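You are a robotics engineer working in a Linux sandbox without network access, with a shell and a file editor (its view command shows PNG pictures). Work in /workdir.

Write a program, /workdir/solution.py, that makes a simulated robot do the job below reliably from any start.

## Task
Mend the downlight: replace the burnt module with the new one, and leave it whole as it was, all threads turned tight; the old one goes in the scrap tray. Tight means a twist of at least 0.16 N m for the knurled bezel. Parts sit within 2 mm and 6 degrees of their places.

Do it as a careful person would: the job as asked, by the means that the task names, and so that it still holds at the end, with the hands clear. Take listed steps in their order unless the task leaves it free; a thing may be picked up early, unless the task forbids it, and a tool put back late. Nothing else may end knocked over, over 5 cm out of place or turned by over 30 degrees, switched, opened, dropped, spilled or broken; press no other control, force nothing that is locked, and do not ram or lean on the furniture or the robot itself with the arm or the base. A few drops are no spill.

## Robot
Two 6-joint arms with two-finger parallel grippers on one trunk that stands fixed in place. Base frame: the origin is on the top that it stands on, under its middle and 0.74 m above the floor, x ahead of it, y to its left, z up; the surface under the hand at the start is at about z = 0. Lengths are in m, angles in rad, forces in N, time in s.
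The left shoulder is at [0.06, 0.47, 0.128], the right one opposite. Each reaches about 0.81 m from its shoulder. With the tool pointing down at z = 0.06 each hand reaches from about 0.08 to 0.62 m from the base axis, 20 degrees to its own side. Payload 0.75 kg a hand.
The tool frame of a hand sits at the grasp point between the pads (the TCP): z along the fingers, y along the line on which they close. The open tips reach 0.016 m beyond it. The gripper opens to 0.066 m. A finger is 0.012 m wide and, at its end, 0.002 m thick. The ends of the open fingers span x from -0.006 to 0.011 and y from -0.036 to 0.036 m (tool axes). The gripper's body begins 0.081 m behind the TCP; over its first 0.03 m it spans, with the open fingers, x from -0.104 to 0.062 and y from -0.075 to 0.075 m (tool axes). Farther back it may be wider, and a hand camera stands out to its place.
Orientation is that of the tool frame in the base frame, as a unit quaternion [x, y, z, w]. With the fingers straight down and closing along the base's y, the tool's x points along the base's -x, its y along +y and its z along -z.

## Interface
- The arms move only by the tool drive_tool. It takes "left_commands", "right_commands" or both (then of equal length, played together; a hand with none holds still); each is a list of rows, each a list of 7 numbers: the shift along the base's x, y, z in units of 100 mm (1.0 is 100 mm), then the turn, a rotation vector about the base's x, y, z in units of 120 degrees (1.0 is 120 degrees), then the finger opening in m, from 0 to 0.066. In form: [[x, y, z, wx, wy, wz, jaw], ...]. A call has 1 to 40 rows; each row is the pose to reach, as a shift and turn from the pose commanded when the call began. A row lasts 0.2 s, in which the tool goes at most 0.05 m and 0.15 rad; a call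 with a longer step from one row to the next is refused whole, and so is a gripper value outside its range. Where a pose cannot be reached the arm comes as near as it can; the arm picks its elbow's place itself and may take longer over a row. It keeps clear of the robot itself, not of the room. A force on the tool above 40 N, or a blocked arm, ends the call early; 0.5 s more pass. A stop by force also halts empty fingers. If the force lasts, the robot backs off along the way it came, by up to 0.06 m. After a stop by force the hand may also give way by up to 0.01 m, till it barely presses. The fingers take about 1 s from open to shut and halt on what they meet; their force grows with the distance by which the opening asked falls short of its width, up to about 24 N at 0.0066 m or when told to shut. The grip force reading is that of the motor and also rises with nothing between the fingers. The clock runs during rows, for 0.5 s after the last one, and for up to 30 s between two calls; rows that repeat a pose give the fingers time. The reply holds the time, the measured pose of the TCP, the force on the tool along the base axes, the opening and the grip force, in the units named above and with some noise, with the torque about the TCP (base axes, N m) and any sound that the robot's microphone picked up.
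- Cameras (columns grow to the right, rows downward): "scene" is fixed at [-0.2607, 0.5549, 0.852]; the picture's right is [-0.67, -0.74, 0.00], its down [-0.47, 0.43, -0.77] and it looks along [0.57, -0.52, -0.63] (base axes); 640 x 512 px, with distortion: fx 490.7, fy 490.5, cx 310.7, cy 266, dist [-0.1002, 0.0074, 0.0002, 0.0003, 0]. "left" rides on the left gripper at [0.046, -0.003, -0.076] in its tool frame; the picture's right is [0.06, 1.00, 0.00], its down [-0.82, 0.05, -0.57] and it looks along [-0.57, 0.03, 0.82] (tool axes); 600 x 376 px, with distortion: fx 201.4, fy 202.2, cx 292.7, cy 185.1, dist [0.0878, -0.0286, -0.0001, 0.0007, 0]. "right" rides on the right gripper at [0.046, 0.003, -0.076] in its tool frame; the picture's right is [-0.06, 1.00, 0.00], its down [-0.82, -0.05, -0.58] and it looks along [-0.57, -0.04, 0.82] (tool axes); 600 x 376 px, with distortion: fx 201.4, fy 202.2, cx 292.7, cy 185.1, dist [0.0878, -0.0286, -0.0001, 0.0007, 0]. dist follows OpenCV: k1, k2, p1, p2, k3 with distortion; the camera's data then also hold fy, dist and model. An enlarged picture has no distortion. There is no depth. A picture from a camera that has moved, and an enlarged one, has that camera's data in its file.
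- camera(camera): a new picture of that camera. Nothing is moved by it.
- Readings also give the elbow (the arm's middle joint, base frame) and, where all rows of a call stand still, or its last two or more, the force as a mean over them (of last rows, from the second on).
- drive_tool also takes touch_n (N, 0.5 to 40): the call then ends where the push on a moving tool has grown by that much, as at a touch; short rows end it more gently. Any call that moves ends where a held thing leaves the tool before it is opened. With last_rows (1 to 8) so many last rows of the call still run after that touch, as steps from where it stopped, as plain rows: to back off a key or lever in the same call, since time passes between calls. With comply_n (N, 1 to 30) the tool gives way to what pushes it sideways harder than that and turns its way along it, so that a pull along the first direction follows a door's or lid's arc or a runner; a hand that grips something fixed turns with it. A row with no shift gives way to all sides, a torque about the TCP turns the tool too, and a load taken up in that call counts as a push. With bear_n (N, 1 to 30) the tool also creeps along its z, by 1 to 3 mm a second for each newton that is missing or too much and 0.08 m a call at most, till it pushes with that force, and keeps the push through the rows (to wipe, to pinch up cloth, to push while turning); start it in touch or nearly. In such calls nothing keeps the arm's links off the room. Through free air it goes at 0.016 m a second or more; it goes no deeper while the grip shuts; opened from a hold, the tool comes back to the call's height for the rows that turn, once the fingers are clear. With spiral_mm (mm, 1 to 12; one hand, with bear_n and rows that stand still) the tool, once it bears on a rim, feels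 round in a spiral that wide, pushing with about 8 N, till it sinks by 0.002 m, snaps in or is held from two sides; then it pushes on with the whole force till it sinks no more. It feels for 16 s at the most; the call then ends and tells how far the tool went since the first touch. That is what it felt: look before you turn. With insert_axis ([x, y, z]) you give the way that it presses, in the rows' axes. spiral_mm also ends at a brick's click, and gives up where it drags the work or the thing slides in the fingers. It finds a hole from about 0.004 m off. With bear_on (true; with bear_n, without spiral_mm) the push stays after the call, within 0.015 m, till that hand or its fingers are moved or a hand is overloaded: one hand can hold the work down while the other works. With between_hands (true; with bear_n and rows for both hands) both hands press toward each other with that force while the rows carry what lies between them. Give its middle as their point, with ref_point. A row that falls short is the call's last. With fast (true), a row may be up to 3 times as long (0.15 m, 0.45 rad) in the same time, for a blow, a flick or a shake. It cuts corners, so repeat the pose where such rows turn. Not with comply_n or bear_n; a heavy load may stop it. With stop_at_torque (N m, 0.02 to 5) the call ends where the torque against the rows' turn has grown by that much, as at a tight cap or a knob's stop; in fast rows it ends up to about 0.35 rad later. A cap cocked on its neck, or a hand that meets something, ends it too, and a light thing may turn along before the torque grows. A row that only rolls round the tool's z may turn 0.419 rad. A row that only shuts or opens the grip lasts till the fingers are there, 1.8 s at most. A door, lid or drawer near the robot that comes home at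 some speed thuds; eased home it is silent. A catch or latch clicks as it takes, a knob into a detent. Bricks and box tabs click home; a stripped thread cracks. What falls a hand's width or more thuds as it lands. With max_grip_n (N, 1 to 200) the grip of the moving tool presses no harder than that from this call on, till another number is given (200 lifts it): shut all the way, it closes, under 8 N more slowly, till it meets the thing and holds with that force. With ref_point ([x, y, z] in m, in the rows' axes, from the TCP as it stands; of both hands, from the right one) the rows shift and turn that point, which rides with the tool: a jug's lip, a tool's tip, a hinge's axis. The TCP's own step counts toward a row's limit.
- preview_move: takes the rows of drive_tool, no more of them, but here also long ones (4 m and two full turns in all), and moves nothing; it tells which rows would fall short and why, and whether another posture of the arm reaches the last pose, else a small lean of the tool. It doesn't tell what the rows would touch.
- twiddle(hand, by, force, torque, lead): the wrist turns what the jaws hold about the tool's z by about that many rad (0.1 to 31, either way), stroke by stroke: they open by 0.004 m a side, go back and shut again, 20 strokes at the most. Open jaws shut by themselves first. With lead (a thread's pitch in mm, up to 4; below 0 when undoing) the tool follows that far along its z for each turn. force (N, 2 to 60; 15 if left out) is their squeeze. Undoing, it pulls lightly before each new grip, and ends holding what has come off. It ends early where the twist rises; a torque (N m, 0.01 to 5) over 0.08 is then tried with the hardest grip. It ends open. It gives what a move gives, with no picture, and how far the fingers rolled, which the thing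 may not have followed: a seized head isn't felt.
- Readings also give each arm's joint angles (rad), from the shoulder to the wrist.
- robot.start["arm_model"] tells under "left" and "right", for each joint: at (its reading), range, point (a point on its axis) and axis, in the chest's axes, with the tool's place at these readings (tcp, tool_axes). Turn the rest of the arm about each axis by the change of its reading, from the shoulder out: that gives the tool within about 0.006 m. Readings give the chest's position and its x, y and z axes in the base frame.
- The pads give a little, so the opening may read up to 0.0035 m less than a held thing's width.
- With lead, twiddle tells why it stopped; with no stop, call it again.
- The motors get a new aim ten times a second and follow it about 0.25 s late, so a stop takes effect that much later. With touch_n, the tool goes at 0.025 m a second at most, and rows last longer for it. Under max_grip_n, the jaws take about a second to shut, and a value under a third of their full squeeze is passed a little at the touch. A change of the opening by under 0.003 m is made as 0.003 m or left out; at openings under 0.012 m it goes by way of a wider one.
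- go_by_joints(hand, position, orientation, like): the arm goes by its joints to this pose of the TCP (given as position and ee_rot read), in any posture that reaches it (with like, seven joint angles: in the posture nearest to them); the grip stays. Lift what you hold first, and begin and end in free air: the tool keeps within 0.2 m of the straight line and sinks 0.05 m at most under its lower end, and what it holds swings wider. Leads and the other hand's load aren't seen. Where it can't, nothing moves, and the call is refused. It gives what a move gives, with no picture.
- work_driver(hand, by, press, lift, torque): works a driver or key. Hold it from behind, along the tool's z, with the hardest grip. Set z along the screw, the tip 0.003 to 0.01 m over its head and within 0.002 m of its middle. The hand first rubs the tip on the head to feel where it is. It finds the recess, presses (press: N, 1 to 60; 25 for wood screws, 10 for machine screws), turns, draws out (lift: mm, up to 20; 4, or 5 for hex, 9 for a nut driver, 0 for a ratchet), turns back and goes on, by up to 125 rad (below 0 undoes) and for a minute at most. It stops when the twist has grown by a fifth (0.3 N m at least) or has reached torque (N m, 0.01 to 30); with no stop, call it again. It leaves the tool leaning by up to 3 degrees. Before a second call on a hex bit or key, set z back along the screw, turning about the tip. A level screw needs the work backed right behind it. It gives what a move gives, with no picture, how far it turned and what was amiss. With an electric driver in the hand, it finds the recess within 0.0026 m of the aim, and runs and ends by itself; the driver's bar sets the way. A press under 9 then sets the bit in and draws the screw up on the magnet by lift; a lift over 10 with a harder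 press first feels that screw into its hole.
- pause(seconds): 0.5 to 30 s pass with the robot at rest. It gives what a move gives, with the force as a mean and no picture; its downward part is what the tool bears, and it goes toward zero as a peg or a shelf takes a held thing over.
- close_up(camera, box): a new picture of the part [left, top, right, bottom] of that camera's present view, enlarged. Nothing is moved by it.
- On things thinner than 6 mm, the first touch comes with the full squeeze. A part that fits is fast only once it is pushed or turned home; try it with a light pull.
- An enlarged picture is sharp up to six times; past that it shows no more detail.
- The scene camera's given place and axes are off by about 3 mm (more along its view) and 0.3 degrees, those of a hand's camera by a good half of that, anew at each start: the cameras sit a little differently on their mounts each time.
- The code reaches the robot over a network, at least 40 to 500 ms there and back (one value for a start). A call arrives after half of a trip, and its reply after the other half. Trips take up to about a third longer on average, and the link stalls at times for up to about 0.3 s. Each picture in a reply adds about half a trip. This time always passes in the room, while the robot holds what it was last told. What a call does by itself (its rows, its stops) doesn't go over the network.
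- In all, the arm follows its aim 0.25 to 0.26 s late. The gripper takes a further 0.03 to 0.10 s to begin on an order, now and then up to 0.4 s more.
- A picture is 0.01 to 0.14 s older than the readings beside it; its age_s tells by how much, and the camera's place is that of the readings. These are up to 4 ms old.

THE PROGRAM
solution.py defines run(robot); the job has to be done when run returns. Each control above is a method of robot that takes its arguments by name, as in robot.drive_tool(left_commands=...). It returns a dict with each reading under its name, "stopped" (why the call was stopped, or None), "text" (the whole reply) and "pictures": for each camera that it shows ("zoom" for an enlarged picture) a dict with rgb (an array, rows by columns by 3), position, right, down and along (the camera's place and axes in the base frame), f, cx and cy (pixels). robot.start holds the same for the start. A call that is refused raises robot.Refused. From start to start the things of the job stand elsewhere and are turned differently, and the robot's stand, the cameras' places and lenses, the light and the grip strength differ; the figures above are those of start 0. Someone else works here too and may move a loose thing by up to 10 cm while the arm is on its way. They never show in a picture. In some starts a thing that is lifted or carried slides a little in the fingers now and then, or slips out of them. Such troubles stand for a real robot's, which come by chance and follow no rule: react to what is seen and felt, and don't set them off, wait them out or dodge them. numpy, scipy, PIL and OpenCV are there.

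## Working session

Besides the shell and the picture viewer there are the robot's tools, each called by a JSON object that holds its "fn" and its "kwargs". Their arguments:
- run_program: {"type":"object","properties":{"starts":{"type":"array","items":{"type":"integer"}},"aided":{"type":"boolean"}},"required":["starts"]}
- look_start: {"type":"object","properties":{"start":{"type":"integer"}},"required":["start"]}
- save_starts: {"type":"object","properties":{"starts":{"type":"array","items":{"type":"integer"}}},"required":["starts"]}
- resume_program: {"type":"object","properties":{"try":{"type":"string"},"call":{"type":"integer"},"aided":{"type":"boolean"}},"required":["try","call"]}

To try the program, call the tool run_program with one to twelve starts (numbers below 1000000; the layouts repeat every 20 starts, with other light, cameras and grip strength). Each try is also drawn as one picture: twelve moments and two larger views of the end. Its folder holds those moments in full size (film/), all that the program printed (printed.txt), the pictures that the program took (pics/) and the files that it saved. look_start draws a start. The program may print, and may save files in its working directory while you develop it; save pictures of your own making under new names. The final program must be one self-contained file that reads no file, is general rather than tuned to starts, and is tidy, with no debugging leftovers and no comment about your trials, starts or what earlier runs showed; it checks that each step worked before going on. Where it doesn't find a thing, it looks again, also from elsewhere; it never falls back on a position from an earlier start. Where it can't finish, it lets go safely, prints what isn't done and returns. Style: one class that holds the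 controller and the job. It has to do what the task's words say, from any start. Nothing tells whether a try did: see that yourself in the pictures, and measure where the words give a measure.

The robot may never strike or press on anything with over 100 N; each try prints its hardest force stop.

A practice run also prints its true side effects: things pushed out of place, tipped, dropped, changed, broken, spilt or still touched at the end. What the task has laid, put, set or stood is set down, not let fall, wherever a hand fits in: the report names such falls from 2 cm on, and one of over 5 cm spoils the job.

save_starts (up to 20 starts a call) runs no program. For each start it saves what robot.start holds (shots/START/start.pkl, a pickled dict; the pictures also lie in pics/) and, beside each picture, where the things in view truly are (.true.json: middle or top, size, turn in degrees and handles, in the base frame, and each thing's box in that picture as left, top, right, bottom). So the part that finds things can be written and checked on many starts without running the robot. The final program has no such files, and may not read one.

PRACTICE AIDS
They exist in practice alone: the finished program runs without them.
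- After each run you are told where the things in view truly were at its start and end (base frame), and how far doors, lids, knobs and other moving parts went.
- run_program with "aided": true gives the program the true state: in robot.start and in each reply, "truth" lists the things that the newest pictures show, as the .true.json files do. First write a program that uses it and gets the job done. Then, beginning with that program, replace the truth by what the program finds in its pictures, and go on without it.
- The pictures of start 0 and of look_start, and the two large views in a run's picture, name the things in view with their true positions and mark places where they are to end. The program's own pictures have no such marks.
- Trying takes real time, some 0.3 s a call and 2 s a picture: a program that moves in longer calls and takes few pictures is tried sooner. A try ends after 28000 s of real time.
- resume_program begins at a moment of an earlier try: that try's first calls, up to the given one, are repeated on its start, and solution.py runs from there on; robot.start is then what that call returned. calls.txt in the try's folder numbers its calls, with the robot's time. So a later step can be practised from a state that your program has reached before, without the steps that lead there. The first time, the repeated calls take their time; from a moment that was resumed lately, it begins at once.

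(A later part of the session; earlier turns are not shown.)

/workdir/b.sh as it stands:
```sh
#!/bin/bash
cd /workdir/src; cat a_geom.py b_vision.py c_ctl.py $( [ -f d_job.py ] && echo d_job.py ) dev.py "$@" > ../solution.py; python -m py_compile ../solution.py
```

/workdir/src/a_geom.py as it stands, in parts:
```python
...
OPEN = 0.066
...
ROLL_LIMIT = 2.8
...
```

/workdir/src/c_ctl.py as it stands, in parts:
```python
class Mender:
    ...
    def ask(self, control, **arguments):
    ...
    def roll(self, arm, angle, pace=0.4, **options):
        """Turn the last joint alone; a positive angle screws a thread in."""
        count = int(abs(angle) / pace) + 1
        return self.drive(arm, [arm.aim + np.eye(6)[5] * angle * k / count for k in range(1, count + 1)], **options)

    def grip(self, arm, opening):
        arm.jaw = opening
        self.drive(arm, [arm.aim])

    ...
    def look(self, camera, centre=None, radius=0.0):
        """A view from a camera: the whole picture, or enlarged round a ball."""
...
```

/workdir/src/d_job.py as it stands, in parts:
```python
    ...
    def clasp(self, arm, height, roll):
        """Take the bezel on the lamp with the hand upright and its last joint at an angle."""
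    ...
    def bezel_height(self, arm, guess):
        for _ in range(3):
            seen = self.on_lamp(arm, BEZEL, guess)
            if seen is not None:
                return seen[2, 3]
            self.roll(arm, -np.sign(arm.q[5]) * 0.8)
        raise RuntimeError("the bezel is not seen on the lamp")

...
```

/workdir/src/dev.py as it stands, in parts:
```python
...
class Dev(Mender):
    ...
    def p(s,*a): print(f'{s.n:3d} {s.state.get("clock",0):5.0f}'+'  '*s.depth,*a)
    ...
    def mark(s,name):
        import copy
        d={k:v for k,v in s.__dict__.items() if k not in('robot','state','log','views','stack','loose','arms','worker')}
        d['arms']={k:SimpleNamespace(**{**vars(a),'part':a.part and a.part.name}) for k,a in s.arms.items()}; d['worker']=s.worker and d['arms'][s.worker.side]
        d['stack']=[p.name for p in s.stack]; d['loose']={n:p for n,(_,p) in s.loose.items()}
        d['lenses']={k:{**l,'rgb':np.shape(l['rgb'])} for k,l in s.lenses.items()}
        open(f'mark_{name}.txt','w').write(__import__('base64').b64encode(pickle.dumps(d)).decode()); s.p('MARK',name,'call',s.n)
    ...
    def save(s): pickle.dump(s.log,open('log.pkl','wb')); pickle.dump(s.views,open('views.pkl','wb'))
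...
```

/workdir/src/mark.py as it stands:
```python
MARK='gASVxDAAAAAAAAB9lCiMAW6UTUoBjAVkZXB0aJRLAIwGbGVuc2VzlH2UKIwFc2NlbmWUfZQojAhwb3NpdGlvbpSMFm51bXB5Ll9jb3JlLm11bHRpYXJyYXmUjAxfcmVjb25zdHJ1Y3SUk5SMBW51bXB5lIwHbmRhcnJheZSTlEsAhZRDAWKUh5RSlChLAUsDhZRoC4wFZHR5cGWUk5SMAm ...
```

View /workdir/runs/023_start0/film.png

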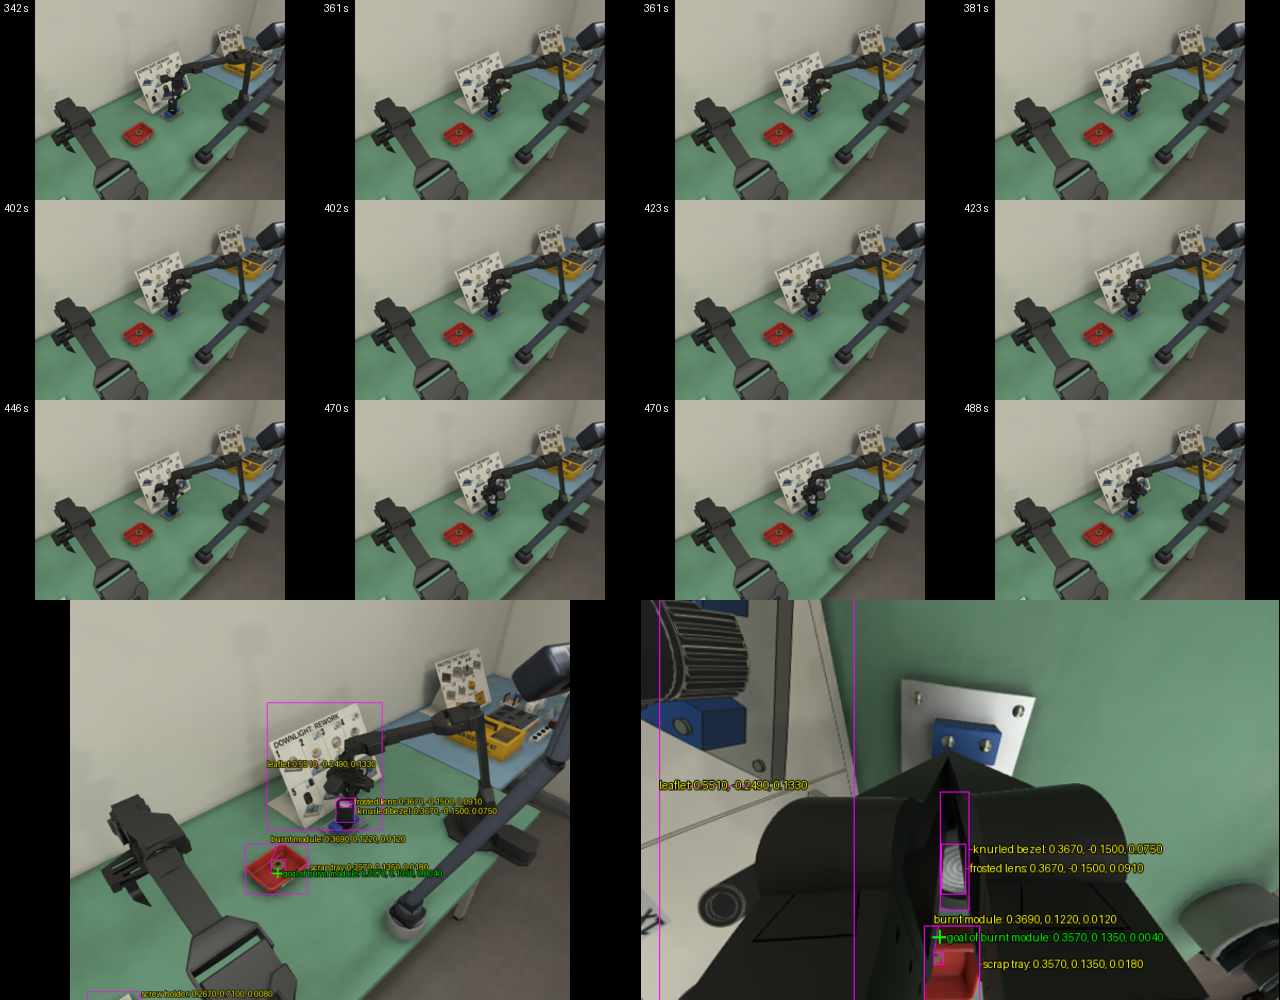

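```bash
cd /workdir; cat > src/x6.py <<'E'
def run(robot):
    s=Dev(robot,MARK)
    def tr():
        r=s.ask('pause',seconds=.5)
        t=[x for x in r.get('truth',[]) if x['name']=='knurled bezel'] if isinstance(r.get('truth'),list) else r.get('truth')
        s.p('     TRUTH',[(x['centre'],x['yaw'],x['foot_top_z']) for x in t] if isinstance(t,list) else t,'M',s.state['right_ft_torque'],'q6 %.3f aim %.3f'%(a.q[5],a.aim[5]))
    try:
        a=s.worker; h=.0535
        s.look('scene'); tr()
        for k in range(4):
            s.clasp(a,h,-ROLL_LIMIT); tr()
            if k==3: s.mark('last')
            st=s.roll(a,5.6,.2 if k<3 else .1,stop_at_torque=.1); tr()
            if st:
                for i in range(8):
                    s.roll(a,.04); tr()
            s.grip(a,OPEN); tr(); s.roll(a,-a.q[5]); h=s.bezel_height(a,h-.001)
    finally: s.save()
E
./b.sh mark.py x6.py
```

```text
(no output)
```

{"fn": "resume_program", "kwargs": {"try": "021_start0", "call": 330, "aided": true}}

```text
start 0: the program ran to its end; ended at 449 s after 76 calls; force stops 0; side effects: none; picture: runs/024_start0/film.png
truly, at the start (base frame, m): new module middle [0.236, -0.304, 0.008], turned 68.0 degrees; frosted lens middle [0.367, -0.15, 0.091], turned -90.0 degrees; knurled bezel middle [0.367, -0.15, 0.074], turned -90.0 degrees; scrap tray top [0.357, 0.135, 0.004], turned -87.0 degrees; leaflet middle [0.551, -0.249, 0.133], turned -87.0 degrees; screw holder middle [0.267, 0.71, 0.008], turned -90.0 degrees; scrap tray middle [0.357, 0.135, 0.018], turned -87.0 degrees
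truly, at the end (base frame, m): frosted lens middle [0.367, -0.15, 0.091], turned -89.0 degrees; knurled bezel middle [0.367, -0.15, 0.074], turned 111.0 degrees; burnt module middle [0.369, 0.122, 0.012], turned -61.0 degrees; scrap tray top [0.357, 0.135, 0.004], turned -87.0 degrees; leaflet middle [0.551, -0.249, 0.133], turned -87.0 degrees; scrap tray middle [0.357, 0.135, 0.018], turned -87.0 degrees; screw holder middle [0.267, 0.71, 0.008], turned -90.0 degrees
 the measured one']
385   429 roll 5.60 r [-0.3 -0.3 75.8] tilt [-0.2  0.2] q6 -1.06 F [-0.2, 0.3, 2.6] M [-0.03, -0.15, -0.16] w 0.0563
386   430      TRUTH [([0.367, -0.15, 0.075], 127.0, [0.049, 0.101])] M [-0.06, -0.02, -0.19] q6 -1.058 aim -1.061
387   431 roll 0.04 r [-0.3 -0.3 75.8] tilt [-0.1  0.2] q6 -1.04 F [0.4, -0.3, 2.6] M [-0.03, 0.04, 0.17] w 0.0563
388   432      TRUTH [([0.367, -0.15, 0.075], 126.0, [0.049, 0.101])] M [-0.06, 0.16, 0.19] q6 -1.042 aim -1.021
389   433 roll 0.04 r [-0.5 -0.5 75.7] tilt [-0.1  0.2] q6 -1.00 F [-1.2, -0.2, 0.3] M [0.16, -0.11, 0.17] w 0.0563
390   434      TRUTH [([0.367, -0.15, 0.075], 123.0, [0.049, 0.101])] M [0.12, -0.14, 0.2] q6 -0.997 aim -0.981
391   434 roll 0.04 r [-0.5 -0.4 75.7] tilt [-0.   0.2] q6 -0.96 F [0.5, 0.3, 0.1] M [-0.06, 0.07, 0.27] w 0.0563
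392   436      TRUTH [([0.367, -0.15, 0.075], 121.0, [0.049, 0.1])] M [-0.04, 0.13, 0.23] q6 -0.958 aim -0.941
393   436 roll 0.04 r [-0.5 -0.5 75.7] tilt [-0.   0.1] q6 -0.93 F [0.3, -0.7, 1.4] M [-0.12, 0.01, 0.29] w 0.0563
394   438      TRUTH [([0.367, -0.15, 0.075], 119.0, [0.049, 0.1])] M [-0.13, 0.1, 0.29] q6 -0.929 aim -0.901
395   438 roll 0.04 r [-0.7 -0.5 75.7] tilt [-0.1  0.2] q6 -0.89 F [0.4, 0.2, 1.4] M [-0.06, 0.14, 0.32] w 0.0563
396   439      TRUTH [([0.367, -0.15, 0.075], 117.0, [0.049, 0.1])] M [0.01, 0.22, 0.29] q6 -0.878 aim -0.861
397   440 roll 0.04 r [-0.6 -0.5 75.6] tilt [-0.1  0.2] q6 -0.85 F [1.2, -1.1, 1.6] M [-0.13, 0.08, 0.36] w 0.0563
398   441      TRUTH [([0.367, -0.15, 0.075], 115.0, [0.049, 0.1])] M [-0.12, 0.08, 0.36] q6 -0.847 aim -0.821
399   442 roll 0.04 r [-0.6 -0.4 75.6] tilt [-0.1  0.1] q6 -0.81 F [0.5, 0.1, 1.6] M [-0.03, 0.09, 0.38] w 0.0563
400   443      TRUTH [([0.367, -0.15, 0.075], 112.0, [0.049, 0.1])] M [-0.01, 0.17, 0.31] q6 -0.804 aim -0.781
401   444 roll 0.04 r [-0.6 -0.5 75.6] tilt [-0.   0.1] q6 -0.78 F [0.5, -0.9, 2.1] M [-0.06, 0.05, 0.38] w 0.0563
402   445      TRUTH [([0.367, -0.15, 0.074], 111.0, [0.049, 0.1])] M [-0.07, 0.0, 0.37] q6 -0.775 aim -0.741
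403   446 grip r [-0.2  0.  75.5] tilt [0.1 0.4] q6 -0.75 F [1.8, 0.0, 0.1] M [-0.02, 0.04, 0.07] w 0.066
404   447      TRUTH [([0.367, -0.15, 0.074], 111.0, [0.049, 0.1])] M [-0.02, 0.03, 0.06] q6 -0.754 aim -0.741
405   448 roll 0.75 r [-0.4  1.6 75.5] tilt [-0.1  0.8] q6 -0.02 F [0.7, 1.1, 0.3] M [-0.02, 0.02, 0.04] w 0.066
406   448 inspect bezel share 0.71 n 170 at [ 0.07 -0.37 48.65] tilt [0.23 0.19] yaw 90.1 d [ 0.07 -0.37  0.62]
```

```bash
cd /workdir; cut -c1-260 runs/024_start0/printed.txt | grep -v "  \.  " | head -90
```

```text
333   345      TRUTH [([0.367, -0.15, 0.079], 107.0, [0.053, 0.105])] M [0.02, -0.03, 0.05] q6 0.009 aim 0.008
333   345 CLASP right 0.0535 -2.8
334   346   travel err [-0.7 -0.1 -1.7] r [ -0.6  -0.1 118.8] tilt [0.4 0.2] q6 -0.01 F [-2.2, -1.8, -0.2] M [-0.01, 0.0, -0.07] w 0.0655
335   348   roll -2.79 r [  0.5  -0.1 118.1] tilt [0.2 0.3] q6 -2.80 F [-1.2, -1.3, 0.0] M [-0.03, 0.03, -0.05] w 0.0655
336   349   travel err [ 1.  -1.1 -0.1] r [  1.   -1.1 110.4] tilt [ 0.1 -0.1] q6 -2.81 F [1.1, 0.4, 1.0] M [0.04, 0.02, -0.01] w 0.0655
336   349   CREEP right [ 368.75 -153.13   80.5 ]
341   353   SETTLE right [ 368.75 -153.13   80.5 ]
346   358   grip r [-0.3  0.1 80.7] tilt [-0.5 -0.9] q6 -2.81 F [-3.6, -3.0, 0.4] M [0.02, -0.13, -0.08] w 0.0554
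347   359      TRUTH [([0.367, -0.15, 0.079], 107.0, [0.053, 0.105])] M [0.11, -0.05, -0.02] q6 -2.807 aim -2.816
348   368 roll 5.60 r [-0.6  0.3 80.3] tilt [-1.  -0.8] q6 2.77 F [-3.1, -2.3, 0.7] M [0.16, 0.26, 0.12] w 0.0554
349   369      TRUTH [([0.367, -0.15, 0.078], 146.0, [0.052, 0.104])] M [0.11, 0.11, 0.09] q6 2.773 aim 2.784
350   370 grip r [ 0.7 -0.5 80.4] tilt [-0.7 -1. ] q6 2.78 F [-2.2, -1.4, -0.6] M [0.01, -0.01, 0.02] w 0.066
351   371      TRUTH [([0.367, -0.15, 0.078], 146.0, [0.052, 0.104])] M [0.06, 0.01, 0.04] q6 2.775 aim 2.784
352   373 roll -2.78 r [ 1.7 -0.6 80.9] tilt [-0.5 -0.9] q6 0.02 F [-2.1, -2.0, 0.5] M [0.04, 0.02, -0.03] w 0.066
353   373 inspect bezel share 0.76 n 182 at [-0.28 -0.29 51.79] tilt [0.26 0.11] yaw 89.9 d [-0.28 -0.29 -0.71]
353   373 CLASP right 0.05179355966097376 -2.8
354   376   roll -2.82 r [ 1.3  0.3 81. ] tilt [-0.7 -0.8] q6 -2.80 F [-1.9, -0.8, -0.2] M [0.02, -0.02, -0.05] w 0.066
355   376   travel err [ 0.  -1.  -1.7] r [ 0.  -1.  77.1] tilt [0.1 0. ] q6 -2.81 F [3.1, 3.1, 0.0] M [-0.02, -0.02, 0.02] w 0.066
355   376   SETTLE right [ 368.75 -153.13   78.79]
358   380   grip r [ 0.1  0.3 78.3] tilt [0.2 0.1] q6 -2.80 F [-1.1, -2.8, -0.1] M [0.17, 0.05, 0.01] w 0.0555
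359   381      TRUTH [([0.367, -0.15, 0.078], 146.0, [0.052, 0.104])] M [0.18, 0.07, -0.03] q6 -2.803 aim -2.793
360   388 roll 5.60 r [ 0.2  0.8 77.5] tilt [0.2 0. ] q6 2.79 F [0.0, -1.0, -0.4] M [-0.06, -0.02, 0.05] w 0.0554
361   389      TRUTH [([0.367, -0.15, 0.076], -173.0, [0.05, 0.102])] M [-0.03, 0.07, 0.1] q6 2.794 aim 2.807
362   390 grip r [ 0.5  1.8 77.5] tilt [0.5 0.3] q6 2.80 F [0.4, -0.2, -0.1] M [-0.02, 0.01, 0.01] w 0.066
363   391      TRUTH [([0.367, -0.15, 0.076], -173.0, [0.05, 0.102])] M [0.01, 0.03, 0.04] q6 2.804 aim 2.807
364   393 roll -2.80 r [-1.5  1.5 77.8] tilt [ 0.1 -0. ] q6 0.02 F [-0.6, -1.7, -0.6] M [0.03, -0.01, -0.05] w 0.066
365   393 inspect bezel share 0.78 n 186 at [-0.25 -0.14 50.46] tilt [0.26 0.08] yaw 89.9 d [-0.25 -0.14 -0.33]
365   393 CLASP right 0.05046377383002076 -2.8
366   396   roll -2.81 r [ 0.3  3.9 78.8] tilt [0.4 0.6] q6 -2.80 F [0.9, 0.5, 0.7] M [0.01, 0.03, -0.05] w 0.066
366   396   SETTLE right [ 368.75 -153.13   77.46]
372   401   grip r [-0.4  0.2 77.1] tilt [0.4 0.6] q6 -2.82 F [2.5, 2.5, 1.3] M [-0.04, 0.0, -0.01] w 0.0563
373   402      TRUTH [([0.367, -0.15, 0.076], -173.0, [0.05, 0.102])] M [-0.06, 0.0, 0.01] q6 -2.819 aim -2.823
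374   410 roll 5.60 r [-0.3  0.1 77. ] tilt [0.5 0.6] q6 2.77 F [1.7, 3.2, 0.2] M [0.0, -0.24, 0.09] w 0.0563
375   411      TRUTH [([0.367, -0.15, 0.075], -133.0, [0.049, 0.101])] M [0.06, -0.14, 0.04] q6 2.769 aim 2.777
376   412 grip r [-0.6 -0.1 77. ] tilt [0.3 0.5] q6 2.77 F [2.0, 1.6, 0.1] M [0.05, 0.01, 0.1] w 0.066
377   413      TRUTH [([0.367, -0.15, 0.075], -133.0, [0.049, 0.101])] M [0.0, 0.01, 0.02] q6 2.772 aim 2.777
378   415 roll -2.77 r [-1.9 -1.1 77.3] tilt [-0.   0.3] q6 0.02 F [0.5, 1.6, 0.1] M [-0.03, 0.04, -0.02] w 0.066
379   415 inspect bezel share 0.74 n 178 at [-0.12 -0.07 49.04] tilt [0.23 0.03] yaw 90.0 d [-0.12 -0.07 -0.43]
379   415 CLASP right 0.04903559322874823 -2.8
380   418   roll -2.81 r [-1.1 -0.7 77.1] tilt [0.2 0.5] q6 -2.79 F [0.8, 1.6, -0.1] M [0.01, 0.0, -0.03] w 0.066
380   418   SETTLE right [ 368.75 -153.13   76.04]
383   421   grip r [ 0.1  0.5 76.3] tilt [0.  0.6] q6 -2.81 F [-4.2, -1.9, 0.2] M [-0.08, -0.09, -0.09] w 0.0563
384   422      TRUTH [([0.367, -0.15, 0.075], -133.0, [0.049, 0.101])] M [0.0, -0.09, -0.06] q6 -2.807 aim -2.808
384   422 MARK last call 384
385   429 >> ['stopped in row 19 (right hand): the torque grew by the amount asked; the commanded pose is now the measured one']
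385   429 roll 5.60 r [-0.3 -0.3 75.8] tilt [-0.2  0.2] q6 -1.06 F [-0.2, 0.3, 2.6] M [-0.03, -0.15, -0.16] w 0.0563
386   430      TRUTH [([0.367, -0.15, 0.075], 127.0, [0.049, 0.101])] M [-0.06, -0.02, -0.19] q6 -1.058 aim -1.061
387   431 roll 0.04 r [-0.3 -0.3 75.8] tilt [-0.1  0.2] q6 -1.04 F [0.4, -0.3, 2.6] M [-0.03, 0.04, 0.17] w 0.0563
388   432      TRUTH [([0.367, -0.15, 0.075], 126.0, [0.049, 0.101])] M [-0.06, 0.16, 0.19] q6 -1.042 aim -1.021
389   433 roll 0.04 r [-0.5 -0.5 75.7] tilt [-0.1  0.2] q6 -1.00 F [-1.2, -0.2, 0.3] M [0.16, -0.11, 0.17] w 0.0563
390   434      TRUTH [([0.367, -0.15, 0.075], 123.0, [0.049, 0.101])] M [0.12, -0.14, 0.2] q6 -0.997 aim -0.981
391   434 roll 0.04 r [-0.5 -0.4 75.7] tilt [-0.   0.2] q6 -0.96 F [0.5, 0.3, 0.1] M [-0.06, 0.07, 0.27] w 0.0563
392   436      TRUTH [([0.367, -0.15, 0.075], 121.0, [0.049, 0.1])] M [-0.04, 0.13, 0.23] q6 -0.958 aim -0.941
393   436 roll 0.04 r [-0.5 -0.5 75.7] tilt [-0.   0.1] q6 -0.93 F [0.3, -0.7, 1.4] M [-0.12, 0.01, 0.29] w 0.0563
394   438      TRUTH [([0.367, -0.15, 0.075], 119.0, [0.049, 0.1])] M [-0.13, 0.1, 0.29] q6 -0.929 aim -0.901
395   438 roll 0.04 r [-0.7 -0.5 75.7] tilt [-0.1  0.2] q6 -0.89 F [0.4, 0.2, 1.4] M [-0.06, 0.14, 0.32] w 0.0563
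396   439      TRUTH [([0.367, -0.15, 0.075], 117.0, [0.049, 0.1])] M [0.01, 0.22, 0.29] q6 -0.878 aim -0.861
397   440 roll 0.04 r [-0.6 -0.5 75.6] tilt [-0.1  0.2] q6 -0.85 F [1.2, -1.1, 1.6] M [-0.13, 0.08, 0.36] w 0.0563
398   441      TRUTH [([0.367, -0.15, 0.075], 115.0, [0.049, 0.1])] M [-0.12, 0.08, 0.36] q6 -0.847 aim -0.821
399   442 roll 0.04 r [-0.6 -0.4 75.6] tilt [-0.1  0.1] q6 -0.81 F [0.5, 0.1, 1.6] M [-0.03, 0.09, 0.38] w 0.0563
400   443      TRUTH [([0.367, -0.15, 0.075], 112.0, [0.049, 0.1])] M [-0.01, 0.17, 0.31] q6 -0.804 aim -0.781
401   444 roll 0.04 r [-0.6 -0.5 75.6] tilt [-0.   0.1] q6 -0.78 F [0.5, -0.9, 2.1] M [-0.06, 0.05, 0.38] w 0.0563
402   445      TRUTH [([0.367, -0.15, 0.074], 111.0, [0.049, 0.1])] M [-0.07, 0.0, 0.37] q6 -0.775 aim -0.741
403   446 grip r [-0.2  0.  75.5] tilt [0.1 0.4] q6 -0.75 F [1.8, 0.0, 0.1] M [-0.02, 0.04, 0.07] w 0.066
404   447      TRUTH [([0.367, -0.15, 0.074], 111.0, [0.049, 0.1])] M [-0.02, 0.03, 0.06] q6 -0.754 aim -0.741
405   448 roll 0.75 r [-0.4  1.6 75.5] tilt [-0.1  0.8] q6 -0.02 F [0.7, 1.1, 0.3] M [-0.02, 0.02, 0.04] w 0.066
406   448 inspect bezel share 0.71 n 170 at [ 0.07 -0.37 48.65] tilt [0.23 0.19] yaw 90.1 d [ 0.07 -0.37  0.62]
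```

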